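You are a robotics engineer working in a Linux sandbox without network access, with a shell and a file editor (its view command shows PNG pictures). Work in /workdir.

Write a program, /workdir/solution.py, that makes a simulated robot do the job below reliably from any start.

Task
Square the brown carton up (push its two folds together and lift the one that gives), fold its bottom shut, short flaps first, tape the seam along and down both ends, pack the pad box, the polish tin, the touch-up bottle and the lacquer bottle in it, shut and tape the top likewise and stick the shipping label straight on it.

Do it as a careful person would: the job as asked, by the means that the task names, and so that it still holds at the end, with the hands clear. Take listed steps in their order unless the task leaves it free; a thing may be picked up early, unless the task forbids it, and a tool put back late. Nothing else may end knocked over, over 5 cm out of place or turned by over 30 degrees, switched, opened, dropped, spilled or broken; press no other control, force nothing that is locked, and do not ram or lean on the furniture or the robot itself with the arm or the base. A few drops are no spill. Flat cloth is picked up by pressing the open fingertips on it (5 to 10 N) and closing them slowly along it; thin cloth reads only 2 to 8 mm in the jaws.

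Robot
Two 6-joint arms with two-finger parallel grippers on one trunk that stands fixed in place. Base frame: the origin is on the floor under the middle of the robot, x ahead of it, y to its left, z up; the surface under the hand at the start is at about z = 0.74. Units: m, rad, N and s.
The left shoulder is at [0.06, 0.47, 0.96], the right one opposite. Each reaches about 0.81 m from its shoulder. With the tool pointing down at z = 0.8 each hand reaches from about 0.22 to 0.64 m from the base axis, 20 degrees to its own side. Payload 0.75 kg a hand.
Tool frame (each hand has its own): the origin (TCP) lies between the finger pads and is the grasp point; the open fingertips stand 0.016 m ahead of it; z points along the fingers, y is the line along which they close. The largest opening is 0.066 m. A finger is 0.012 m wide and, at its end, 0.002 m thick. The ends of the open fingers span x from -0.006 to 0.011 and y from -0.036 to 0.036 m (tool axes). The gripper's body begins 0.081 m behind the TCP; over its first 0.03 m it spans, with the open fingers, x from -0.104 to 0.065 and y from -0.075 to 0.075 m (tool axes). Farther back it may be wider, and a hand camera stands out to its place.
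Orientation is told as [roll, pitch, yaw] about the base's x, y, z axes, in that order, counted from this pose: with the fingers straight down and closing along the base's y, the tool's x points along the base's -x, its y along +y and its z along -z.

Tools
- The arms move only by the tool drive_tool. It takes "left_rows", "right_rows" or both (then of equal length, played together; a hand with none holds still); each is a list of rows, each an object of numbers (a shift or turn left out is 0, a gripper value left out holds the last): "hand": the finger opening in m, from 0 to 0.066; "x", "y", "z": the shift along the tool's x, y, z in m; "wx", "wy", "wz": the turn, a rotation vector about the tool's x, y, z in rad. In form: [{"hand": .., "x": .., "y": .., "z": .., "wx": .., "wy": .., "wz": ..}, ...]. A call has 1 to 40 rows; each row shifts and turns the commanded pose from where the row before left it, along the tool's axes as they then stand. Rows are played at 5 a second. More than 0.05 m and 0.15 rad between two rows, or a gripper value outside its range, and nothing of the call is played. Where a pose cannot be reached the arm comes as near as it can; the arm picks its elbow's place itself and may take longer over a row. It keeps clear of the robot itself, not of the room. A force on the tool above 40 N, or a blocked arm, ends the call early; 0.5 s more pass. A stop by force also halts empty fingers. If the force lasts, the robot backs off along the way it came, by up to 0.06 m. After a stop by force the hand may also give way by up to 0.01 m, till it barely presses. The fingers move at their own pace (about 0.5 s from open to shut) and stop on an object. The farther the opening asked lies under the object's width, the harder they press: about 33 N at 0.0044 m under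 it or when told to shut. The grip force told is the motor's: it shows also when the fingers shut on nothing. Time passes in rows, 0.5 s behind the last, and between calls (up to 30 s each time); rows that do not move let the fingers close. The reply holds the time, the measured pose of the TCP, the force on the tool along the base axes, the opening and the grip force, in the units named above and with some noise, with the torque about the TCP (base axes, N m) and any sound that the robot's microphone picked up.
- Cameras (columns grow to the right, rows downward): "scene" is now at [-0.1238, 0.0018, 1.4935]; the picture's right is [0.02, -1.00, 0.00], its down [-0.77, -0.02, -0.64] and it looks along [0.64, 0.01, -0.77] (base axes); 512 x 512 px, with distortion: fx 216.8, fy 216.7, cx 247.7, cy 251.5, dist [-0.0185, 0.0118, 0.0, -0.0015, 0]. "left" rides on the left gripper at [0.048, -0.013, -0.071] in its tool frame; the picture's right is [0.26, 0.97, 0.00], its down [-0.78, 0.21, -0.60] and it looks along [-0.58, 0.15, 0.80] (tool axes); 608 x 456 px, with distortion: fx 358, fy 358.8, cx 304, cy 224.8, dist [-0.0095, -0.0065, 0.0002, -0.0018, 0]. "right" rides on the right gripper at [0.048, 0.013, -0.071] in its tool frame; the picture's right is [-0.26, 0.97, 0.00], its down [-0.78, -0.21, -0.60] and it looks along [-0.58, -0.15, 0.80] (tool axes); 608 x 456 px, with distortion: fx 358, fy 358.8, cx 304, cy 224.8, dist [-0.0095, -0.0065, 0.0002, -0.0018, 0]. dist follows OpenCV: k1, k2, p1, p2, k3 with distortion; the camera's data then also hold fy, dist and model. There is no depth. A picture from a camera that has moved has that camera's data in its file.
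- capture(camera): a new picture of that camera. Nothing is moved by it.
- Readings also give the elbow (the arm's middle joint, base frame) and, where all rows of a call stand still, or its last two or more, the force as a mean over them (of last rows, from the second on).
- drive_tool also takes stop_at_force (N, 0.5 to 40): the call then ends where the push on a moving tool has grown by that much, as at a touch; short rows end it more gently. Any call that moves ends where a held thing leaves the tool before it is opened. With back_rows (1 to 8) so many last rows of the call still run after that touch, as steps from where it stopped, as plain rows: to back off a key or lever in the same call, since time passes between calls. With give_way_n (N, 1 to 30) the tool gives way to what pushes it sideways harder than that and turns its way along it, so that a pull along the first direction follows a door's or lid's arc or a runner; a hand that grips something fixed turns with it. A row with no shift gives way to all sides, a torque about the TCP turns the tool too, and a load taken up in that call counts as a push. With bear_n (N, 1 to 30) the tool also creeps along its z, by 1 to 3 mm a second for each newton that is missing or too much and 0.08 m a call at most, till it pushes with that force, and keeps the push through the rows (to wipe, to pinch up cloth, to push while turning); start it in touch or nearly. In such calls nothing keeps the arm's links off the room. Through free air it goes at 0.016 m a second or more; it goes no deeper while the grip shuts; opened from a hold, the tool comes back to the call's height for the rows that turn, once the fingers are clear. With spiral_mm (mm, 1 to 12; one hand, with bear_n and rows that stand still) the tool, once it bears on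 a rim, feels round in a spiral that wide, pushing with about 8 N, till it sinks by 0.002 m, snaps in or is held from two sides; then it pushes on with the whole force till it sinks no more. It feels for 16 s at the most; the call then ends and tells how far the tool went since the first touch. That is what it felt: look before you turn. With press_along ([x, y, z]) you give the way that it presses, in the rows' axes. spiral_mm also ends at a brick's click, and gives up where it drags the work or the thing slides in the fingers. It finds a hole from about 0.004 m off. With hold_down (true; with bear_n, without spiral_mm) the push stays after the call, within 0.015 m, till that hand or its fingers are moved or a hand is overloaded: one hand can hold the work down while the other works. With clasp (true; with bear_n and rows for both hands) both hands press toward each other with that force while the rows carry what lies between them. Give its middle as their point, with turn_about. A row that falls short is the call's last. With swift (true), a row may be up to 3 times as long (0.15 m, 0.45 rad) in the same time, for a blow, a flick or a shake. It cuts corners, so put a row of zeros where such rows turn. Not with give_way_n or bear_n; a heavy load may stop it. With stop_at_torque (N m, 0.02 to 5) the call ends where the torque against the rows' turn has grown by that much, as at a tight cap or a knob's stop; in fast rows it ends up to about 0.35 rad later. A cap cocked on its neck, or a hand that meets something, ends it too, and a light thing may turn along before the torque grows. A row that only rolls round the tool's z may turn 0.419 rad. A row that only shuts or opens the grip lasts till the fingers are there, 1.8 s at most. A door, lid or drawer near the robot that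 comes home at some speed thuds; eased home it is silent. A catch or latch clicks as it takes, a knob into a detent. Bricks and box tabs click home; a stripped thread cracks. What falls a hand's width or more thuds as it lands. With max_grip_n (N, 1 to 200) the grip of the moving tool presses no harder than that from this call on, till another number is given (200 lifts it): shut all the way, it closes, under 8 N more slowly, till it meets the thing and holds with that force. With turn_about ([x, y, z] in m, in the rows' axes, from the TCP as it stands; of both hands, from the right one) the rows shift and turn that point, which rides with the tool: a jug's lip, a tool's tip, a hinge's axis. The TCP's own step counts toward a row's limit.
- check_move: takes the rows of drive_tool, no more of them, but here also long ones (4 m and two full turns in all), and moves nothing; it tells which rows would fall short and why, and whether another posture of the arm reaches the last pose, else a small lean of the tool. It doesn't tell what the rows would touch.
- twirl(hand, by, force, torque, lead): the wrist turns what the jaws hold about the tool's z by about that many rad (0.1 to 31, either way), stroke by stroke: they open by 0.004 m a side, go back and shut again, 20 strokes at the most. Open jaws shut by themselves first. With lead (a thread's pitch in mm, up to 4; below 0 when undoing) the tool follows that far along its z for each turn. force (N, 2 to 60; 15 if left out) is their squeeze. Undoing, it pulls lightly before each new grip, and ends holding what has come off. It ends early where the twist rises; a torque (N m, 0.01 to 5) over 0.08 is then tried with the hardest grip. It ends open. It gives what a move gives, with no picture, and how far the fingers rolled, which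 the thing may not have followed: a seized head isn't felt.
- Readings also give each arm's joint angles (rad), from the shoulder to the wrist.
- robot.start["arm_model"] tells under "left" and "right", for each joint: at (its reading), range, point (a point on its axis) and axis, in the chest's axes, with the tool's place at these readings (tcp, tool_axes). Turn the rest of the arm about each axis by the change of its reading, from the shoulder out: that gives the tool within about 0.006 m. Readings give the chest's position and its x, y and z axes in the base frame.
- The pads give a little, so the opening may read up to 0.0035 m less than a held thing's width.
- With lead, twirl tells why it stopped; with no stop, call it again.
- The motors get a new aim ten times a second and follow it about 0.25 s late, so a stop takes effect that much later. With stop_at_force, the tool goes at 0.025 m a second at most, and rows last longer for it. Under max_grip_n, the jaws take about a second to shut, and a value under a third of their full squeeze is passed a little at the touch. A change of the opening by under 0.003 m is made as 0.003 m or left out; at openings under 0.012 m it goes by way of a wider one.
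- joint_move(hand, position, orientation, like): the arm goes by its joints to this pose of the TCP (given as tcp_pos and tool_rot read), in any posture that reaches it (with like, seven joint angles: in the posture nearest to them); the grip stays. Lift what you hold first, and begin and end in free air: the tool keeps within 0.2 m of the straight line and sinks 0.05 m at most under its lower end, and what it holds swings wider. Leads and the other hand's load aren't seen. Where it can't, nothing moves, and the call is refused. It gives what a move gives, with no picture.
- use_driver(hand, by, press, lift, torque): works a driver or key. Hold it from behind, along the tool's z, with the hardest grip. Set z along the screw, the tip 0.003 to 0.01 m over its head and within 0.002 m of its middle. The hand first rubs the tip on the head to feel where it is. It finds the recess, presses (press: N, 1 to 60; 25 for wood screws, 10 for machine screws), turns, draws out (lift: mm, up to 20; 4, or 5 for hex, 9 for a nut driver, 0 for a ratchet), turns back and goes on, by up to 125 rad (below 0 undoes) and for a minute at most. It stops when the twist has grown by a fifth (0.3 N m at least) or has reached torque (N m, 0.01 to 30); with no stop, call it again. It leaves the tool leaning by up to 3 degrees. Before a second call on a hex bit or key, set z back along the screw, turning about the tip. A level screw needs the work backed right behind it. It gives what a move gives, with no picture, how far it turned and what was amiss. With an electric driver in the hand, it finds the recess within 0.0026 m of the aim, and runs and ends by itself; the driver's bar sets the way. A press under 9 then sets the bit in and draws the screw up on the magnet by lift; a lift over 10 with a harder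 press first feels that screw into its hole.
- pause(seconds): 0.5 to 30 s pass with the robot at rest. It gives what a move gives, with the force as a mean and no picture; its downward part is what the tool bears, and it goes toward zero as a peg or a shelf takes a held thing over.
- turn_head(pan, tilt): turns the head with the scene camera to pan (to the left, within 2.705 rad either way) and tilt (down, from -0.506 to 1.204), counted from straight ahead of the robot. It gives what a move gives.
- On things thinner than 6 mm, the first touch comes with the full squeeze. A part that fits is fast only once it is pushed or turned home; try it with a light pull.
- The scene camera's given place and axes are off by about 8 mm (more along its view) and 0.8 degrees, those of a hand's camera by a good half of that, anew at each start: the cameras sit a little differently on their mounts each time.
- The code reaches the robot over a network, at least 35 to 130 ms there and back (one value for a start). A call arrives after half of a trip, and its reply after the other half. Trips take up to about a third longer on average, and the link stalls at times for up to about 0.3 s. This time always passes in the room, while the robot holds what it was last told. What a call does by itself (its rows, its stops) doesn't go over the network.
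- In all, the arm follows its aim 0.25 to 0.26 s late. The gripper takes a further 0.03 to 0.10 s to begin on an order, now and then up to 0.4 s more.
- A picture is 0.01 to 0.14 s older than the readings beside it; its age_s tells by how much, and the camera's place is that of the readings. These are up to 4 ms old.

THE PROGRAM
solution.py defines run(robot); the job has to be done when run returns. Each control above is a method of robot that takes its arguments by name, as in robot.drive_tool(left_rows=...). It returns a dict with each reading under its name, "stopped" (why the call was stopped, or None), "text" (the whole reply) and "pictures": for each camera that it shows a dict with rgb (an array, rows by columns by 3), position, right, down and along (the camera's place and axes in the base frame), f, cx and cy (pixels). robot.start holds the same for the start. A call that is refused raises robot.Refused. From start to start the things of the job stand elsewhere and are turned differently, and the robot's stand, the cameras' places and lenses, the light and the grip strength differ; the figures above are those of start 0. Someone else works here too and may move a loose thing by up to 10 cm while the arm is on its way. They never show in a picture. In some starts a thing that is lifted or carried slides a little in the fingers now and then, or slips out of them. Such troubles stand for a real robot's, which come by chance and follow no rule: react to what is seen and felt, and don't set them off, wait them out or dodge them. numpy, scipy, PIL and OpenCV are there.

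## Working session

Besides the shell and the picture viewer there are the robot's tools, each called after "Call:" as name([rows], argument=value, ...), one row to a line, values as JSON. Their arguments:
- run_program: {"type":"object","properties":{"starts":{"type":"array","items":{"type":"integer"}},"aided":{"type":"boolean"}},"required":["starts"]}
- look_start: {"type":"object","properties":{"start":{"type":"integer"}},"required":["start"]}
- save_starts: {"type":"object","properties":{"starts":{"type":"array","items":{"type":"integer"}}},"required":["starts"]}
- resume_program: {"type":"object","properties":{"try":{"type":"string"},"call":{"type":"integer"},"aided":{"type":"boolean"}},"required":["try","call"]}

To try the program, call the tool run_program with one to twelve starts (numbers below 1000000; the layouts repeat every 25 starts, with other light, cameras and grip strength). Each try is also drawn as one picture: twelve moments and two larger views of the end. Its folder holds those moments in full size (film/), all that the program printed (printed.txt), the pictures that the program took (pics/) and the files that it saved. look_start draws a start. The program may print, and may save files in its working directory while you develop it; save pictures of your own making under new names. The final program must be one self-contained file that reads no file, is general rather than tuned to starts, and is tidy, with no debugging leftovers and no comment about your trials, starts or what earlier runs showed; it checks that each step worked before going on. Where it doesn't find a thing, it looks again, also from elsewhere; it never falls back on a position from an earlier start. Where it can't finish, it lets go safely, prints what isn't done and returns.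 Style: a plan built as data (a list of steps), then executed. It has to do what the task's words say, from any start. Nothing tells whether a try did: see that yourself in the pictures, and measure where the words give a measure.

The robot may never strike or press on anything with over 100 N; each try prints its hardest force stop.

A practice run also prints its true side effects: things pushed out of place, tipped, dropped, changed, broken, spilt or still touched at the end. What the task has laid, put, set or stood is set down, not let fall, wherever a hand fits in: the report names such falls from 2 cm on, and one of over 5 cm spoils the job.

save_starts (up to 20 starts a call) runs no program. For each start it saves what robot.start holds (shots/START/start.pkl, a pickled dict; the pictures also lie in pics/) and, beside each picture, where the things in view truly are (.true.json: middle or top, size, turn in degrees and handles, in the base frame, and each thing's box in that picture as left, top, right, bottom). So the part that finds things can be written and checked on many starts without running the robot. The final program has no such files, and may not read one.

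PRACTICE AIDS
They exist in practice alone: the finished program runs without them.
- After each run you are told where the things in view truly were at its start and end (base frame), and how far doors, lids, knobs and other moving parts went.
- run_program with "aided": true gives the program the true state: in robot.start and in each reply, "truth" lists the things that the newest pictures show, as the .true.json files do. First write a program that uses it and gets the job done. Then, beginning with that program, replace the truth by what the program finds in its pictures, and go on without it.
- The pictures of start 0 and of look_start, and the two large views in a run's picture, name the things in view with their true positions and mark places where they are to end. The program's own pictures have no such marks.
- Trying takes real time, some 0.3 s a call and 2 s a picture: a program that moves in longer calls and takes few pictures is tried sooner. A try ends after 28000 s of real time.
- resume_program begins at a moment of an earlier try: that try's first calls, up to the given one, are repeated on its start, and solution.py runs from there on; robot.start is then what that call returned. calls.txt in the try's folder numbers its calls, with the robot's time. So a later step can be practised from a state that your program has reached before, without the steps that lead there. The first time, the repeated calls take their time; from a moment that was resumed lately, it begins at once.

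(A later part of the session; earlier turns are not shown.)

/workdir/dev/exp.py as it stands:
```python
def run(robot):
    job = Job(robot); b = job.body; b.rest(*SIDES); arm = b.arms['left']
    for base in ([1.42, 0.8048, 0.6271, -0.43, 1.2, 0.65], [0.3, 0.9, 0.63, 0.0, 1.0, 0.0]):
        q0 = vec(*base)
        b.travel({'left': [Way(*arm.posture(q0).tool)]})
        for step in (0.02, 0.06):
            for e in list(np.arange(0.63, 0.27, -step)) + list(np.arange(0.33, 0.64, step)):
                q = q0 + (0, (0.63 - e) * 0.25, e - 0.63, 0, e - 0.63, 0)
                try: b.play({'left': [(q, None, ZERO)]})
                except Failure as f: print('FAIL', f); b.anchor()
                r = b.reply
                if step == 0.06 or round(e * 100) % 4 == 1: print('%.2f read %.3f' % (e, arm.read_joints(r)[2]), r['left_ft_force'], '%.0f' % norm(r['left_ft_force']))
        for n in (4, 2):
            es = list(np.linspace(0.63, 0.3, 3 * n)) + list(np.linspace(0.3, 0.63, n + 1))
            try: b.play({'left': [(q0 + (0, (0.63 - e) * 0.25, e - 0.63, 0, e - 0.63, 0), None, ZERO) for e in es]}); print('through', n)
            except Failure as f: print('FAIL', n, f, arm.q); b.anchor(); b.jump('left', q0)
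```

```bash
cd /workdir && cat dev/hook.py && cat dev/sum.sh && cat mk.sh
```

```text
# ======== dev only
import pickle, glob, time, traceback, sys, io
np.set_printoptions(suppress=True, linewidth=200, precision=3)
LOGF = [None]; JOB = [None]; LASTFIT = [None]; WATCH = []
def log(*a):
    if LOGF[0] is None: LOGF[0] = open('log.txt', 'w')
    print(*a, file=LOGF[0], flush=True)
def short(n): return n.replace('brown carton', 'c').replace(' ', '_')
def caller(k=2, n=2):
    f, o = sys._getframe(k), []
    while f and len(o) < n:
        if f.f_code.co_name not in ('g', 'call', 'play', 'follow', 'order', 'snap', '<listcomp>', '<genexpr>'): o.append(f.f_code.co_name)
        f = f.f_back
    return '<'.join(o)
class Proxy:
    def __init__(s, robot, n=0):
        s._r = robot; s.start = robot.start; s.Refused = robot.Refused; s.n = n; s.T = {}; s.ncap = 0; s.last = robot.start; s.seen = {}; s.note(robot.start, '')
    def note(s, r, name):
        if not r.get('truth'): return
        s.T = {short(x['name']): x for x in r['truth']}
        for k, x in s.T.items():
            if 'centre' in x and 'yaw' in x:
                o = s.seen.get(k); held = JOB[0] and any(short(t.name) in k for t, _ in JOB[0].held.values())
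                if o and not held and not o[2] and (norm(vec(*o[0]['centre']) - x['centre']) > .004 or abs(o[0].get('tilt', 0) - x.get('tilt', 0)) > 8) and (k != 'c' or 'sweep' not in caller(3, 1)):
                    log('   MOVED #%d-%d' % (o[1], s.n), k, o[0]['centre'], o[0]['yaw'], '->', x['centre'], x['yaw'], 'tilt', x.get('tilt'), caller(3, 3))
                s.seen[k] = x, s.n, held
    def __getattr__(s, name):
        if name.startswith('_'): raise AttributeError(name)
        f = getattr(s._r, name)
        def call(**k):
            r = f(**k); s.n += 1; s.note(r, name)
            if name == 'capture':
                c = k['camera']; pickle.dump(dict(cam=c, tag=caller(2, 2), n=s.n, pic=r['pictures'][c], rep={a: v for a, v in s.last.items() if a not in ('pictures', 'text', 'truth')}, truth=r.get('truth')), open('cap%03d.pkl' % s.ncap, 'wb')); s.ncap += 1
            else:
                s.last = r
                for l in r['text'].split('\n'):
                    if l and not l.startswith(('left_', 'right_', 'time:', 'chest ', 'head pan', 'left joints allow', 'right joints allow', 'stops so far', 'truth')): log('   > #%d' % s.n, l[:200], '|', caller(2, 2))
            return r
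        return call
def mm(v): return '(%s)' % ' '.join('%d' % round(x * 1000) for x in v)
def carton_truth():
    t = JOB[0].body.robot.T; o = sorted('%s=%d' % (''.join(w[0] for w in n.replace('back', 'k').split('_')[1:3]), x['now']) for n, x in t.items() if 'now' in x and (abs(x['now']) > 1.5 or 'wall' in n) and 'back_wall' not in n and 'right_wall' not in n)
    if 'c_left_wall' in t and 'c_right_wall' in t and t['c_left_wall']['now'] > 45: o.append('mid' + mm((vec(*t['c_left_wall']['centre']) + t['c_right_wall']['centre']) / 2))
    if 'c' in t: o.append('c%s y%d t%d' % (mm(t['c']['centre']), t['c']['yaw'], t['c']['tilt']))
    return ' '.join(o)
def thing_truth(name):
    x = next((x for k, x in JOB[0].body.robot.T.items() if k.endswith(short(name))), None)
    if not x: return None
    if 'gun' in name: return level(*x['centre'], x['yaw']) * level(.1415, -.0505, 0, 0), x['tilt']
    return level(*x['centre'][:2], x['foot_top_z'][0], x['yaw'] + 90 * ('label' in name)), x['tilt']
def stamp(): r = JOB[0].body.robot; return '#%d c%d' % (r.n, r.ncap)
def _wrap(name):
    f = getattr(Body, name)
    def g(self, *a, **k):
        try: return f(self, *a, **k)
        finally:
            if JOB[0] is not None and not (name == 'wait' and (a or [k.get('seconds')])[0] < 1):
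                for c in WATCH: self.robot.capture(camera=c)
                log('  ', stamp(), caller(2, 1), ','.join('%.3g' % v for v in a[2][-1]) if name == 'sweep' else 'wait', carton_truth(), '| miss', *[mm(self.miss(s)) for s in SIDES], 'op', mm([self.opening(s) for s in SIDES]), roller_truth())
    setattr(Body, name, g)
_wrap('sweep'); _wrap('wait')
_fit = fit
def fit(views, model, guess, *a, **k):
    r = _fit(views, model, guess, *a, **k); who = caller(2, 1)
    if who == 'fitted' and (LASTFIT[0] is None or r.support * (r.seen > 25) >= LASTFIT[0].support): LASTFIT[0] = r
    if who != 'fitted' and JOB[0]: log('   fit', stamp(), who, 'sup %.2f seen %d' % (r.support, r.seen), r.values[:9])
    return r
_measure = measure
def measure(thing, views, guess, *a, **k):
    LASTFIT[0] = None; r = _measure(thing, views, guess, *a, **k); t = thing_truth(thing.name); f = LASTFIT[0]
    log('   meas', stamp(), caller(2, 2), thing.name, 'sup %.2f seen %d' % (f.support, f.seen), r and '%s y%d' % (mm(r.p), r.yaw), t and ('err %s y%.1f' % (mm(r.p - t[0].p), 0 if is_round(thing) else wrap(r.yaw - t[0].yaw, 180)) if r else 'guess off %s' % mm(guess.p - t[0].p)), t and 'tilt %d' % t[1])
    return r
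_hunt = hunt
def hunt(job, thing, views, **k):
    r = _hunt(job, thing, views, **k); t = thing_truth(thing.name)
    log('   hunt', stamp(), thing.name, *['%s y%d' % (mm(f.p[:2]), f.yaw) for f in r[:3]], '| true', t and '%s y%d' % (mm(t[0].p), t[0].yaw)); return r
_look = look_at_carton
def look_at_carton(job, *a):
    r = None
    try: r = _look(job, *a); return r
    finally: log('   LOOK', stamp(), mm(job.carton.p), 'y%.1f' % job.carton.yaw, None if r is None else np.round(r).astype(int), '| true', carton_truth())
_carry = carry
def carry(job, good, side, hold, goal):
    log('   carry', good.name, side, 'lean %d' % np.degrees(np.arccos(-hold.R[2, 2])), mm(job.places[good.name].p), '->', mm(goal.p)); _carry(job, good, side, hold, goal)
_let_go = let_go
def let_go(job):
    log('   LET GO', stamp(), 't=%d' % job.body.reply['time']); _let_go(job)
_print = print
class P_(pickle.Pickler):
    def persistent_id(s, o):
        if o is EMPTY: return 'EMPTY'
        if isinstance(o, Thing): return next(k for k, v in globals().items() if v is o)
        if (isinstance(o, type) or callable(o)) and getattr(o, '__name__', None) in globals() and globals()[o.__name__] is o: return o.__name__
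class U_(pickle.Unpickler):
    def persistent_load(s, n): return globals()[n]
def save(job, text):
    r = job.body.robot; job.body.robot = None; rep = job.body.reply; job.body.reply = {k: v for k, v in rep.items() if k != 'pictures'}
    with open('state_%04d_%d.pkl' % (r.n, round(rep['left_tcp_pos'][0] * 1e4) * 100000 + round(abs(rep['right_tcp_pos'][1]) * 1e4)), 'wb') as f: P_(f).dump((job, text))
    job.body.robot = r; job.body.reply = rep
def load(robot, path):
    job, text = U_(open(path, 'rb')).load(); job.body.robot = Proxy(robot, int(path.split('state_')[1][:4])); return job, text
def logged(f, kind):
    def action(job):
        try: r = f(job)
        except Failure as x:
            log('   FAIL', stamp(), str(x)[:110], '@', '>'.join(x.name for x in traceback.extract_tb(sys.exc_info()[2])[1:] if x.name not in ('g', 'require', 'call', 'order', 'play', 'follow'))); raise
        if kind and not r: log('   FAIL check', stamp())
        return r
    return action
def carry_on(job, steps):
    for step in steps:
        save(job, step.text); log('##', step.text, stamp(), 't=%d' % job.body.reply['time'])
        if not carry_out(job, step._replace(action=logged(step.action, 0), check=logged(step.check, 1), tries=min(step.tries, TRIES))):
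            print('Not done:', step.text); return False
        if step.text == UNTIL: break
    save(job, 'end'); log('## end', stamp(), 't=%d' % job.body.reply['time']); return True
def start_number():
    import os, re
    m = re.search(r'start(\d+)', os.getcwd()); return m and int(m.group(1))
def begin(robot):
    if RESUME is None: job, text = Job(Proxy(robot)), PLAN[0].text
    else:
        r = RESUME
        if isinstance(r, dict):
            st = start_number()
            if st is None:
                pic = next(iter(robot.start['pictures'].values()))
                def same(st):
                    run, call = r[st]; L = open('/workdir/runs/%03d_start%d/log.txt' % (run, st)).read(); c = int(L.split('#%d c' % call)[-1].split()[0])
                    d = pickle.load(open('/workdir/runs/%03d_start%d/cap%03d.pkl' % (run, st, c - 1), 'rb')); return norm(vec(*d['pic']['position']) - pic['position']) + abs(d['pic']['f'] - pic['f'])
                st = min(r, key=same)
            r = r[st][0], st, r[st][1]
        job, text = load(robot, glob.glob('/workdir/runs/%03d_start%d/state_%04d_*.pkl' % r)[0]); log('resumed', r)
        for k, v in dict(attempt=0, sure=set(job.places), gun_home=None, pinch=None, stands=job.carton is not None and job.carton.p[2] > .8).items():
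            if not hasattr(job, k): setattr(job, k, v)
        for a in job.body.arms.values():
            if not hasattr(a, 'rows'): a.rows = 999
    JOB[0] = job; return job, text
def run(robot):
    job, text = begin(robot); texts = [s.text for s in PLAN]
    if carry_on(job, PLAN[texts.index(FROM or text):]): print('done')
RESUME = None; FROM = None; UNTIL = None; TRIES = 9
def stepwise(n_rows, cams=()):
    """split sweeps of the named callers into short pieces, with logs"""
    play = Body.play
    def g(self, tracks, **k):
        L = max(map(len, tracks.values()))
        if not any(w in caller(2, 3) for w in SPLIT): return play(self, tracks, **k)
        for i in range(0, L, n_rows):
            play(self, {s: t[i:i + n_rows] for s, t in tracks.items()}, **k)
            for c in cams: self.robot.capture(camera=c)
            log('     .', stamp(), i, EXTRA[0]())
    Body.play = g
SPLIT = []; EXTRA = [lambda: carton_truth() + ' | ' + ' '.join(mm(JOB[0].body.miss(s)) for s in SIDES)]
def true_box():
    t = JOB[0].body.robot.seen; T = JOB[0].body.robot.T; job = JOB[0]
    if job.carton and 'c_left_wall' in T and 'c_right_wall' in T:
        a, b = vec(*T['c_left_wall']['centre']), vec(*T['c_right_wall']['centre']); yaw = job.carton.yaw + wrap(azimuth_of(a - b) - job.carton.yaw, 180)
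        job.true_box = level(*((a + b) / 2)[:2], job.carton.p[2], yaw)
    return getattr(job, 'true_box', None)
def roller_truth():
    job = JOB[0]; t = job.body.robot.T.get('red_tape_gun'); box = true_box()
    if not t or not box or 'left' not in job.held or job.held['left'][0] is not GUN or 'handles' not in t: return ''
    mine = job.body.tool('left') * job.held['left'][1].inverse
    def res(v):
        g = nudged(mine, v); return np.r_[(g.at(-.1415, .0505, 0) - t['centre']) / .0005, (g.at(-.2345, .0335, 0) - t['handles'][0]) / .0005, (np.degrees(np.arccos(g.R[2, 2])) - t['tilt']) / .5, v[:3] / .05]
    g = nudged(mine, least_squares(res, np.zeros(6)).x); L = box.inverse * g
    return 'ROLLER %s pitch %d roll %d yaw %d | mine %s' % (mm(L.p - UP * CARD), np.degrees(np.arctan2(-L.R[2, 0], -L.R[0, 0])), np.degrees(np.arcsin(L.R[2, 2])), np.degrees(np.arcsin(L.R[0, 2])), mm(job.carton.local(mine.p) - UP * CARD))
#!/bin/sh
# failures and moves of a run, by start
for d in /workdir/runs/$1_start*; do echo "== ${d##*/}: $(tail -1 $d/printed.txt | cut -c1-150) $(grep '^##' $d/log.txt | tail -1)"; awk '/^##/{s=$0} /FAIL|MOVED/{if(s){print s;s=""}; print}' $d/log.txt | cut -c1-${2:-200}; done
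#!/bin/sh
cd /workdir
if [ "$1" = final ]; then cat src/*.py > solution.py; else cat src/*.py dev/hook.py dev/exp.py > solution.py; fi
python -m py_compile solution.py && echo built
```

```bash
cd /workdir && awk '/^## tape the top/{p=1} p' runs/087_start56/log.txt | cut -c1-220 | head -60; cat runs/087_start56/printed.txt | tail -20
```

```text
## tape the top #737 c200 t=1471
   meas #744 c202 inspect<locate tape gun sup 0.87 seen 432 (664 277 769) y-6 err (3 -5 0) y-1.4 tilt 0
   meas #747 c203 confirm<take_gun tape gun sup 0.96 seen 171 (663 279 769) y-5 err (3 -3 0) y-0.9 tilt 0
   #754 c203 take_gun wait ft=52 kb=90 kt=52 lb=89 lt=90 lw=88 rb=89 rt=90 mid(350 -32 792) c(402 -82 792) y-135 t90 | miss (-2 2 -1) (0 0 4) op (22 66) 
   #756 c203 take_gun wait ft=52 kb=90 kt=52 lb=89 lt=90 lw=88 rt=90 mid(350 -32 792) c(402 -82 792) y-135 t90 | miss (-5 3 -5) (0 0 4) op (22 66) ROLLER (413 42 -53) pitch 124 roll 47 yaw 24 | mine (412 42 -52)
   fit #760 c204 measure_grasp sup 0.83 seen 144 [ 0.001 -0.001 -0.022 -0.     0.001 -0.003]
   > #761 stopped in row 33 (left hand): the force on the tool passed its limit at 40 N (the readings are from after the stop); the commanded pose is now the measured one | travel<approach
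   FAIL #761 c204 stopped in row 33 (left hand): the force on the tool passed its limit at 40 N (the readings are from after the @ tape_seam>lay_tape>approach_carton>approach>travel
   LET GO #761 c204 t=1523
   > #767 stopped in row 4 (left hand): the force on the tool passed its limit at 40 N (the readings are from after the stop); the commanded pose is now the measured one | travel<put_gun_back
   LET GO #767 c204 t=1530
   LET GO #772 c204 t=1535
   > #776 stopped in row 3 (left hand): the force on the tool passed its limit at 40 N (the readings are from after the stop); the commanded pose is now the measured one | travel<go
   LOOK #776 c204 (351 -34 842) y44.2 None | true ft=52 kb=90 kt=52 lb=89 lt=90 lw=88 rb=89 rt=90 mid(350 -32 792) c(402 -82 792) y-135 t90
   FAIL #776 c204 stopped in row 3 (left hand): the force on the tool passed its limit at 40 N (the readings are from after the  @ is_taped>look>look_at_standing>look_at_carton>look_at_carton>watch>go>travel
   LET GO #776 c204 t=1540
   LET GO #781 c204 t=1546
   LET GO #784 c204 t=1549
   > #788 stopped in row 4 (left hand): the force on the tool passed its limit at 40 N (the readings are from after the stop); the commanded pose is now the measured one | travel<go
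   LOOK #788 c204 (351 -34 842) y44.2 None | true ft=52 kb=90 kt=52 lb=89 lt=90 lw=88 rb=89 rt=90 mid(350 -32 792) c(402 -82 792) y-135 t90
   FAIL #788 c204 stopped in row 4 (left hand): the force on the tool passed its limit at 40 N (the readings are from after the  @ is_taped>look>look_at_standing>look_at_carton>look_at_carton>watch>go>travel
   LET GO #788 c204 t=1554
   LET GO #793 c204 t=1560
   LET GO #796 c204 t=1563
   > #800 stopped in row 3 (left hand): the force on the tool passed its limit at 40 N (the readings are from after the stop); the commanded pose is now the measured one | travel<go
   LOOK #800 c204 (351 -34 842) y44.2 None | true ft=52 kb=90 kt=52 lb=89 lt=90 lw=88 rb=89 rt=90 mid(350 -32 792) c(402 -82 792) y-135 t90
   FAIL #800 c204 stopped in row 3 (left hand): the force on the tool passed its limit at 40 N (the readings are from after the  @ is_taped>look>look_at_standing>look_at_carton>look_at_carton>watch>go>travel
   LET GO #800 c204 t=1568
   LET GO #805 c204 t=1574
   LET GO #808 c204 t=1577
Trying to tape the bottom: stopped in row 7 (left hand): the held thing left the tool; the commanded pose is now the measured one.
Trying to tape the top: stopped in row 33 (left hand): the force on the tool passed its limit at 40 N (the readings are from after the stop); the commanded pose is now the measured one.
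Letting go: stopped in row 4 (left hand): the force on the tool passed its limit at 40 N (the readings are from after the stop); the commanded pose is now the measured one.
Letting go: the left hand cannot reach.
Letting go: the left hand cannot reach.
Trying to tape the top: stopped in row 3 (left hand): the force on the tool passed its limit at 40 N (the readings are from after the stop); the commanded pose is now the measured one.
Letting go: the left hand cannot reach.
Letting go: the left hand cannot reach.
Letting go: the left hand cannot reach.
Trying to tape the top: stopped in row 4 (left hand): the force on the tool passed its limit at 40 N (the readings are from after the stop); the commanded pose is now the measured one.
Letting go: the left hand cannot reach.
Letting go: the left hand cannot reach.
Letting go: the left hand cannot reach.
Trying to tape the top: stopped in row 3 (left hand): the force on the tool passed its limit at 40 N (the readings are from after the stop); the commanded pose is now the measured one.
Letting go: the left hand cannot reach.
Letting go: the left hand cannot reach.
Letting go: the left hand cannot reach.
Not done: tape the top
```

```bash
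cd /workdir && cat src/c_things.py
```

```text
# ---------------------------------------------------------------- what the things look like

LENGTH, WIDTH, HEIGHT, FLAP, CARD = 0.2, 0.14, 0.101, 0.07, 0.003
LABEL_LENGTH, LABEL_WIDTH, LABEL_HEIGHT = 0.09, 0.076, 0.815


def carton_shape(opened, upper=(0, 0, 0, 0), lower=0):
    """The carton about the middle of its upper rim, with x along its long walls.

    Its corners stand at the angle `opened`. The upper flaps, from the one at +x round to the one at -y, are folded in
    by the angles `upper`, and all lower flaps by `lower`.
    """
    long_wall, end_wall = vec(LENGTH, 0, 0), heading(opened) * WIDTH
    corners = [(x * long_wall + y * end_wall) / 2 for x, y in ((1, -1), (1, 1), (-1, 1), (-1, -1), (1, -1))]
    shape = []
    for first, second, angle, drop in zip(corners, corners[1:], upper, (CARD, 0, CARD, 0)):
        along, width = unit(second - first), norm(second - first)
        wall = Frame(first, np.c_[along, np.cross(UP, along), UP])
        shape += placed(wall, [cuboid('card', (-0.001, width + 0.001), (-CARD, 0), (drop - HEIGHT, -drop))])
        for z, tilt, reach in ((-drop, -angle, 0.0715), (drop - HEIGHT, lower, -0.0715)):
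            hinge = wall * Frame(UP * z, turn_about((1, 0, 0), tilt))
            shape += placed(hinge, [cuboid('card', (0.0025, width - 0.0025), (-CARD, 0), (0, reach))])
    return shape


def lying_shape(opened):
    """The carton on its side, about the middle of the wall that it lies on; y points to the left fold."""
    middle = vec(0, -WIDTH / 2 * cos(opened), CARD + WIDTH / 2 * sin(opened))
    return placed(Frame(middle - vec(HEIGHT / 2, 0, 0), np.array([[0, 0, -1], [-1, 0, 0], [0, 1, 0]])), carton_shape(opened))


def bottle_shape(colour):
    return [drum(colour, ((0, 0.0135), (0.002, 0.0148), (0.0105, 0.0148))),
            drum('dark', ((0.0105, 0.0148), (0.0315, 0.0148))),
            drum(colour, ((0.0315, 0.0148), (0.05, 0.0148), (0.057, 0.0112))),
            drum('dark', ((0.057, 0.0108), (0.073, 0.0108)))]


def gun_shape():
    """About the roller, with x away from the handle, y toward the roll and z up as the gun lies."""
    handle = [(x, 0.0316 + y, z) for x in (-0.2945, -0.165) for wide, high in ((0.011, 0.0118), (0.0073, 0.0155))
              for y in (-wide, wide) for z in (-high, high)]
    return [Part('red', np.array(handle)), drum('amber', ((-0.024, 0.0546), (0.024, 0.0546)), *ROLL[:2]),
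            drum('red', ((0.0235, 0.0378),), *ROLL[:2])]


def label_shape():
    """About its middle, with x along its length, from the end that stands over the feeder's edge."""
    return [cuboid('paper', (-LABEL_LENGTH / 2, LABEL_LENGTH / 2), (-LABEL_WIDTH / 2, LABEL_WIDTH / 2), (0,))]


# A thing shows as a patch of `colour` and `size` at `spot`. Its frame lies at the height `z`, turned by one of `turns`,
# and it takes up `spans`. A good's frame lies in the middle of its underside.
Thing = namedtuple('Thing', 'name shape colour spot size z turns spans')


def upright(name, shape, colour, length, width, height):
    return Thing(name, shape, colour, UP * 0.6 * height, (length + width) / 2, TABLE, range(0, 180, 10 if length > width else 180),
                 [((-length / 2, length / 2), (-width / 2, width / 2), (0, height))])


def is_round(thing):
    return len(thing.turns) == 1


ROLL = vec(-0.1047, 0.0597, 0.024)
SLITS = [cuboid('dark', (way * 0.056, way * 0.114), (-0.0427, -0.0373), (0.0113,)) for way in (-1, 1)]
PEEL_BAR = [cuboid('paper', (-0.021, -0.014), (-0.05, 0.05), (0,))]
FLAT = Thing('carton', lying_shape(2) + SLITS, 'card', vec(0, -0.07, 0.01), 0.25, TABLE, range(-60, 61, 5), None)
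GUN = Thing('tape gun', gun_shape(), 'red', ROLL, 0.07, TABLE + 0.029, range(-60, 61, 5),
            [((-0.185, 0.013), (-0.013, 0.114), (-0.029, 0.029)), ((-0.296, -0.16), (0.02, 0.043), (-0.029, 0.016))])
LABEL = Thing('label', label_shape() + PEEL_BAR, 'paper', ZERO, 0.08, LABEL_HEIGHT, range(-70, 71, 7),
              [((-0.02, 0.101), (-0.06, 0.06), (TABLE - LABEL_HEIGHT, 0)), ((-0.045, 0), (-0.038, 0.038), (-0.003, 0))])
PAD_BOX = upright('pad box', [cuboid('yellow', (-0.035, 0.035), (-0.021, 0.021), (0, 0.028))], 'yellow', 0.07, 0.042, 0.028)
TIN = upright('polish tin', [drum('teal', ((0, 0.0258), (0.0255, 0.0258)))], 'teal', 0.052, 0.052, 0.026)
TOUCH_UP = upright('touch-up bottle', bottle_shape('red'), 'red', 0.03, 0.03, 0.074)
LACQUER = upright('lacquer bottle', bottle_shape('white'), 'white', 0.03, 0.03, 0.074)
GOODS = (PAD_BOX, TIN, TOUCH_UP, LACQUER)
BOTTLES = (TOUCH_UP, LACQUER)
TOPPLED = Frame(vec(-0.037, 0, 0.0148), turn_about((0, 1, 0), 90))      # a bottle's frame as it lies on its side
FLAT_HEIGHT = 0.012


# ---------------------------------------------------------------- finding things

class Job:
    """The robot, and what it knows of the things on the table."""

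    def __init__(self, robot):
        self.body = Body(robot)
        self.eyes = Eyes(self.body)
        self.attempt = 0                # how often the step in hand has been tried before
        self.places = {}                # name: the frame in which a loose thing was last seen or set down
        self.sure = set()               # the names of those that are taken to be there still
        self.held = {}                  # side: the thing in that hand, and the tool in the thing's frame
        self.gun_home = None            # where the tape gun is to go back to
        self.pinch = None               # the pitch and skew with which the label is held
        self.table_errors = dict.fromkeys(SIDES, 0.0)       # how much too high each hand finds the table beside it
        self.carton = None              # the carton's frame
        self.shape = None               # its shape as last seen
        self.stands = False
        self.opened = 2                 # the angle of its corners
        self.flaps = vec(0, 0, 0, 0)    # how far its upper flaps are folded in
        self.lower = 0                  # and its lower ones

    def note(self, thing, frame):
        self.places[thing.name] = frame
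        self.sure.add(thing.name)
        self.body.things[thing.name] = [block(frame, *span) for span in thing.spans]

    def note_backdrop(self, x):
        """Nothing is known of what stands beyond the things of the job, so the arms keep out of there."""
        self.body.things['backdrop'] = [block(Frame(vec(x, 0, TABLE), turn_about((0, 1, 0), 22)), (0, 0.3), (-1, 1), (0, 0.3))]

    def is_on_carton(self, point):
        """Whether a good at this place stands on the carton while that is still flat."""
        ball = vec(*point[:2], TABLE, 0.001)
        return self.opened == 2 and gaps_to_blocks(ball[None], self.body.things['carton']).min() < 0

    def footing(self, thing, point):
        """A level frame at this place, at the height that the thing has there."""
        return level(*point[:2], thing.z + FLAT_HEIGHT * (thing in GOODS and self.is_on_carton(point)), 0)


def hunt(job, thing, views):
    """The places where the views may show a thing, the likeliest first.

    Round things are tried all over the table, the others round the patches of their colour, and so are fallen bottles.
    """
    def is_free(point, margin):
        return (0.2 < point[0] < 0.8 and -0.95 < point[1] < 0.8
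                and not (taken and gaps_to_blocks(np.r_[point, margin][None], taken).min() < 0))

    def patches(colour, size, height, count):
        each_view = ([p for p in blobs(view, colour, size, thing.z + height) if is_free(p, 0)] for view in views)
        return [p for some in each_view for p in some[:count]]

    def tried(rest, seeds, radius, turns):
        shape, step = placed(rest, thing.shape), 0.002 + 0.03 * thing.size
        results = (seek(views, shape, job.footing(thing, seed), radius, step, turns) for seed in seeds)
        return [(score, frame * rest) for score, frame in results]

    passable = {thing.name, 'backdrop', 'unknown'} | ({'carton'} if job.opened == 2 and thing.name in job.places else set())
    taken = [b for name, blocks in job.body.things.items() if name not in passable for b in blocks]
    if is_round(thing):
        options = tried(BASE, itertools.product(np.arange(0.23, 0.8, 0.06), np.arange(-0.93, 0.76, 0.06)), 0.032, thing.turns)
    else:
        options = tried(Frame(-thing.spot * (1, 1, 0), np.eye(3)), patches(thing.colour, thing.size, thing.spot[2], 4),
                        0.012 + 0.3 * thing.size, thing.turns)
    if thing in BOTTLES and thing.name in job.places:
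        seeds = [p for colour in (thing.colour, 'dark') for p in patches(colour, 0.02, TOPPLED.p[2], 6)]
        options += tried(TOPPLED, seeds, 0.036, range(0, 360, 12))
    found = []
    for score, frame in sorted(options, key=lambda option: -option[0]):
        spot = frame.at(*thing.spot)
        if score > 0.2 and is_free(spot, 0.008) and all(norm(spot - f.at(*thing.spot)) > 0.028 for f in found):
            found.append(frame)
    return found


def measure(thing, views, guess, radius, turns=(0,)):
    """A thing's place at a guess or within `radius` of it, if the views bear it out; else None."""
    def fitted(near):
        result = fit(views, lambda v: (placed(near.moved(v[:3], v[3]), shape), [view.frame for view in views]),
                     np.zeros(4), (0.006, 0.006, 0.002, 8 if has_yaw else 0.01), (0.006, 0.003, 0.002))
        x, y, _, angle = result.values
        return result.support * (result.seen > 25), near.moved((x, y, 0), angle) * centring

    centring, has_yaw = Frame(-thing.spot, np.eye(3)), not (is_round(thing) and guess.is_upright)
    shape, centre = placed(centring, thing.shape), guess * centring.inverse
    _, best = seek(views, shape, centre, radius, max(radius / 12, 0.002), turns if has_yaw else (0,))
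    support, frame = max(fitted(centre), fitted(best), key=lambda option: option[0])
    return frame if support > 0.45 else None


def views_of(job, spot, distance):
    """Two pictures of a place, from either side, by the hand that is nearer to it."""
    side = 'left' if spot[1] > 0 else 'right'
    outward = unit((spot - SHOULDER[side]) * (1, 1, 0))
    if abs(job.body.arms[OTHER[side]].way.p[1] - spot[1]) < 0.3:
        job.body.rest(OTHER[side])
    return [job.eyes.peer(side, spot, yawed(angle) @ outward * 0.7 - UP, distance) for angle in (-35, 35)]


def inspect(job, thing, guess):
    """Looks at a supposed place from near by; returns the thing's place, or None."""
    views = views_of(job, guess.at(*thing.spot), 0.2 + thing.size)
    if thing in GOODS and guess.is_upright:
        return measure(thing, views, job.footing(thing, guess.p), 0.035, thing.turns)
    return measure(thing, views, guess, 0.035, range(-21, 22, 3))


def overviews(job):
    """Ever new pictures of the table, from the head and from both hands."""
    eyes = job.eyes
    for x, y in ((0.53, 0.14), (0.45, 0.6), (0.4, 0.3)):
        job.body.rest(*SIDES)
        views = [eyes.snap('scene')]
        eyes.go({side: eyes.near_stance(side, vec(x, -y * INWARD[side], TABLE), vec(x - 0.05, 0.3 * INWARD[side], -1), 0.45)
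                 for side in SIDES})
        yield views + [eyes.snap(side) for side in SIDES]


def guesses(job, thing):
    if last := job.places.get(thing.name):
        yield last
        yield from hunt(job, thing, views_of(job, last.at(*thing.spot), 0.38))[:2]
    for views in overviews(job):
        yield from hunt(job, thing, views)[:3]


def locate(job, thing):
    """Makes sure of where a thing is: first where it was last, then wherever something like it shows; else None."""
    job.sure.discard(thing.name)
    for guess in guesses(job, thing):
        if frame := inspect(job, thing, guess):
            job.note(thing, frame)
            return frame
    return None


def find(job, thing):
    frame = locate(job, thing)
    require(frame, f'the {thing.name} is not to be seen')
    return frame


def is_near(frame, goal, distance, angle):
    return norm((frame.p - goal.p)[:2]) < distance and math.degrees(norm(turn_between(frame.R, goal.R))) < angle


def confirm(job, thing, side):
    """A last look from the hand that is about to take a thing, or has just left it."""
    job.sure.discard(thing.name)
    last = job.places[thing.name]
    frame = measure(thing, [job.eyes.snap(side)], last, 0.04, range(-18, 19, 6))
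    require(frame and is_near(frame, last, 0.012, 10), f'the {thing.name} is not where it was')
    job.note(thing, frame)
    return frame


def forget_held(job, side):
    """Takes a hand to be empty; what it held may lie anywhere under it."""
    thing, hold = job.held.pop(side)
    job.body.arms[side].load = EMPTY
    if thing in GOODS:
        job.places[thing.name] = job.footing(thing, (job.body.tool(side) * hold.inverse).p)
    if thing is not LABEL:
        job.note(thing, job.places[thing.name])
    job.sure.discard(thing.name)


def watch(job, target):
    """Pictures of the carton from the head and from both hands."""
    eyes = job.eyes
    eyes.go({side: eyes.near_stance(side, target, vec(0.35, 0.7 * INWARD[side], -1), 0.36) for side in SIDES})
    return [eyes.snap(camera) for camera in ('scene', *SIDES)]


def look_at_carton(job, shape_for, guesses, spread):
    """Measures the carton's place and the numbers that `shape_for` takes, which it returns.

    It goes by the first of the guesses at them, and tries the others and a wider search only where that fails.
    """
    def attempt(values, radius, turns):
        _, near = seek(views, shape_for(*values), frame, radius, max(radius / 12, 0.004), turns)
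        result = fit(views, lambda v: (placed(near * level(*v[:2], 0, v[2]), shape_for(*v[3:])), [view.frame for view in views]),
                     (0, 0, 0, *values), (0.01, 0.01, 6, *spread), (0.025, 0.015, 0.008, 0.004, 0.003))
        return result, near * level(*result.values[:2], 0, result.values[2])

    frame, guess = job.carton, guesses[0]
    for _ in range(3):
        views = watch(job, frame.place(corners_of(shape_for(*guess)).mean(0)))
        fits = [attempt(guess, 0.02, range(-12, 13, 4))]
        if fits[0][0].support < 0.77:
            fits += [attempt(other, 0.13, range(-48, 49, 6)) for other in guesses]
        best, found = max(fits, key=lambda option: (option[0].support - 0.45) * option[0].seen)
        moved, frame, guess = norm(found.p - frame.p), found, best.values[3:]
        if best.support > 0.55 and moved < 0.04:
            job.carton, job.shape = frame, shape_for(*guess)
            return guess
    raise Failure('the carton is not as it should be')


def confirm_carton(job, *sides):
    """Makes sure, by the head's camera and those of these hands, that the carton has stayed where it was."""
    views = [job.eyes.snap(camera) for camera in ('scene', *sides) if camera not in job.held]
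    result = fit(views, lambda v: (placed(job.carton * level(*v[:2], 0, v[2]), job.shape), [view.frame for view in views]),
                 ZERO, (0.01, 0.01, 5), (0.015, 0.008, 0.004))
    require(result.support > 0.35 and norm(result.values * (1, 1, 0.002)) < 0.012, 'the carton has been moved')


def approach_carton(job, pose, *runs, sides=SIDES):
    """Brings the hands to where these runs of keys begin."""
    job.body.approach(sides, pose, *runs)
    confirm_carton(job, *sides)


# A place for the carton. It gives way to the right, by up to `give`, till the ball `elbow_room` in its frame is free.
Site = namedtuple('Site', 'frame elbow_room give')


def place_at(job, site):
    others = job.body.things.get(GUN.name, []) + job.body.things[LABEL.name]
    for shift in np.arange(0, site.give, 0.005):
        frame = Frame(site.frame.p - (0, shift, 0), site.frame.R)
        if gaps_to_blocks(np.r_[frame.at(*site.elbow_room[:3]), site.elbow_room[3]][None], others).min() > 0:
            break
    return frame


def find_flat(job):
    for pan, tilt in ((0, 0.9), (0.5, 0.9), (-0.5, 0.9), (0, 0.6)):
        job.body.order('turn_head', pan=pan, tilt=tilt)
        view = job.eyes.snap('scene')
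        for guess in hunt(job, FLAT, [view])[:1]:
            return view, guess
    raise Failure('the carton is not to be seen')


def calibrate(job):
    """Finds the flat carton, and learns from it how far the arms' and the cameras' readings are off."""
    body, eyes = job.body, job.eyes
    body.things['unknown'] = [block(BASE, (0.1, 1), (-1, 1), (TABLE, TABLE + 0.08))]
    body.rest(*SIDES)
    view, guess = find_flat(job)
    job.note_backdrop(guess.p[0] + 0.34)
    views = [view]
    for side in SIDES:
        views += eyes.circle(side, guess.at(*FLAT.spot), 12)
        body.rest(side)
    frame, support = eyes.calibrate(views, FLAT.shape, guess)
    require(support > 0.7, 'the pictures of the flat carton do not agree')
    job.carton, job.shape = frame, FLAT.shape
    note_lying(job)


def is_calibrated(job):
    return job.carton is not None


def survey(job):
    """Finds all other things: roughly from afar, so that the arms keep clear of them, and then from near by."""
    views = next(overviews(job))
    for thing in (GUN, LABEL, *GOODS):
        for guess in hunt(job, thing, views)[:1]:
            job.note(thing, guess)
    job.sure.clear()
    job.note_backdrop(0.8)
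    for thing in (LABEL, GUN, *sorted(GOODS, key=lambda g: -job.places.get(g.name, BASE).p[1])):
        job.note_backdrop(max([job.places.get(LABEL.name, job.carton).p[0] + 0.12]
                              + [job.places[g.name].p[0] + 0.045 for g in GOODS if g.name in job.places]))
        find(job, thing)
    del job.body.things['unknown']


def has_surveyed(job):
    return 'unknown' not in job.body.things
```

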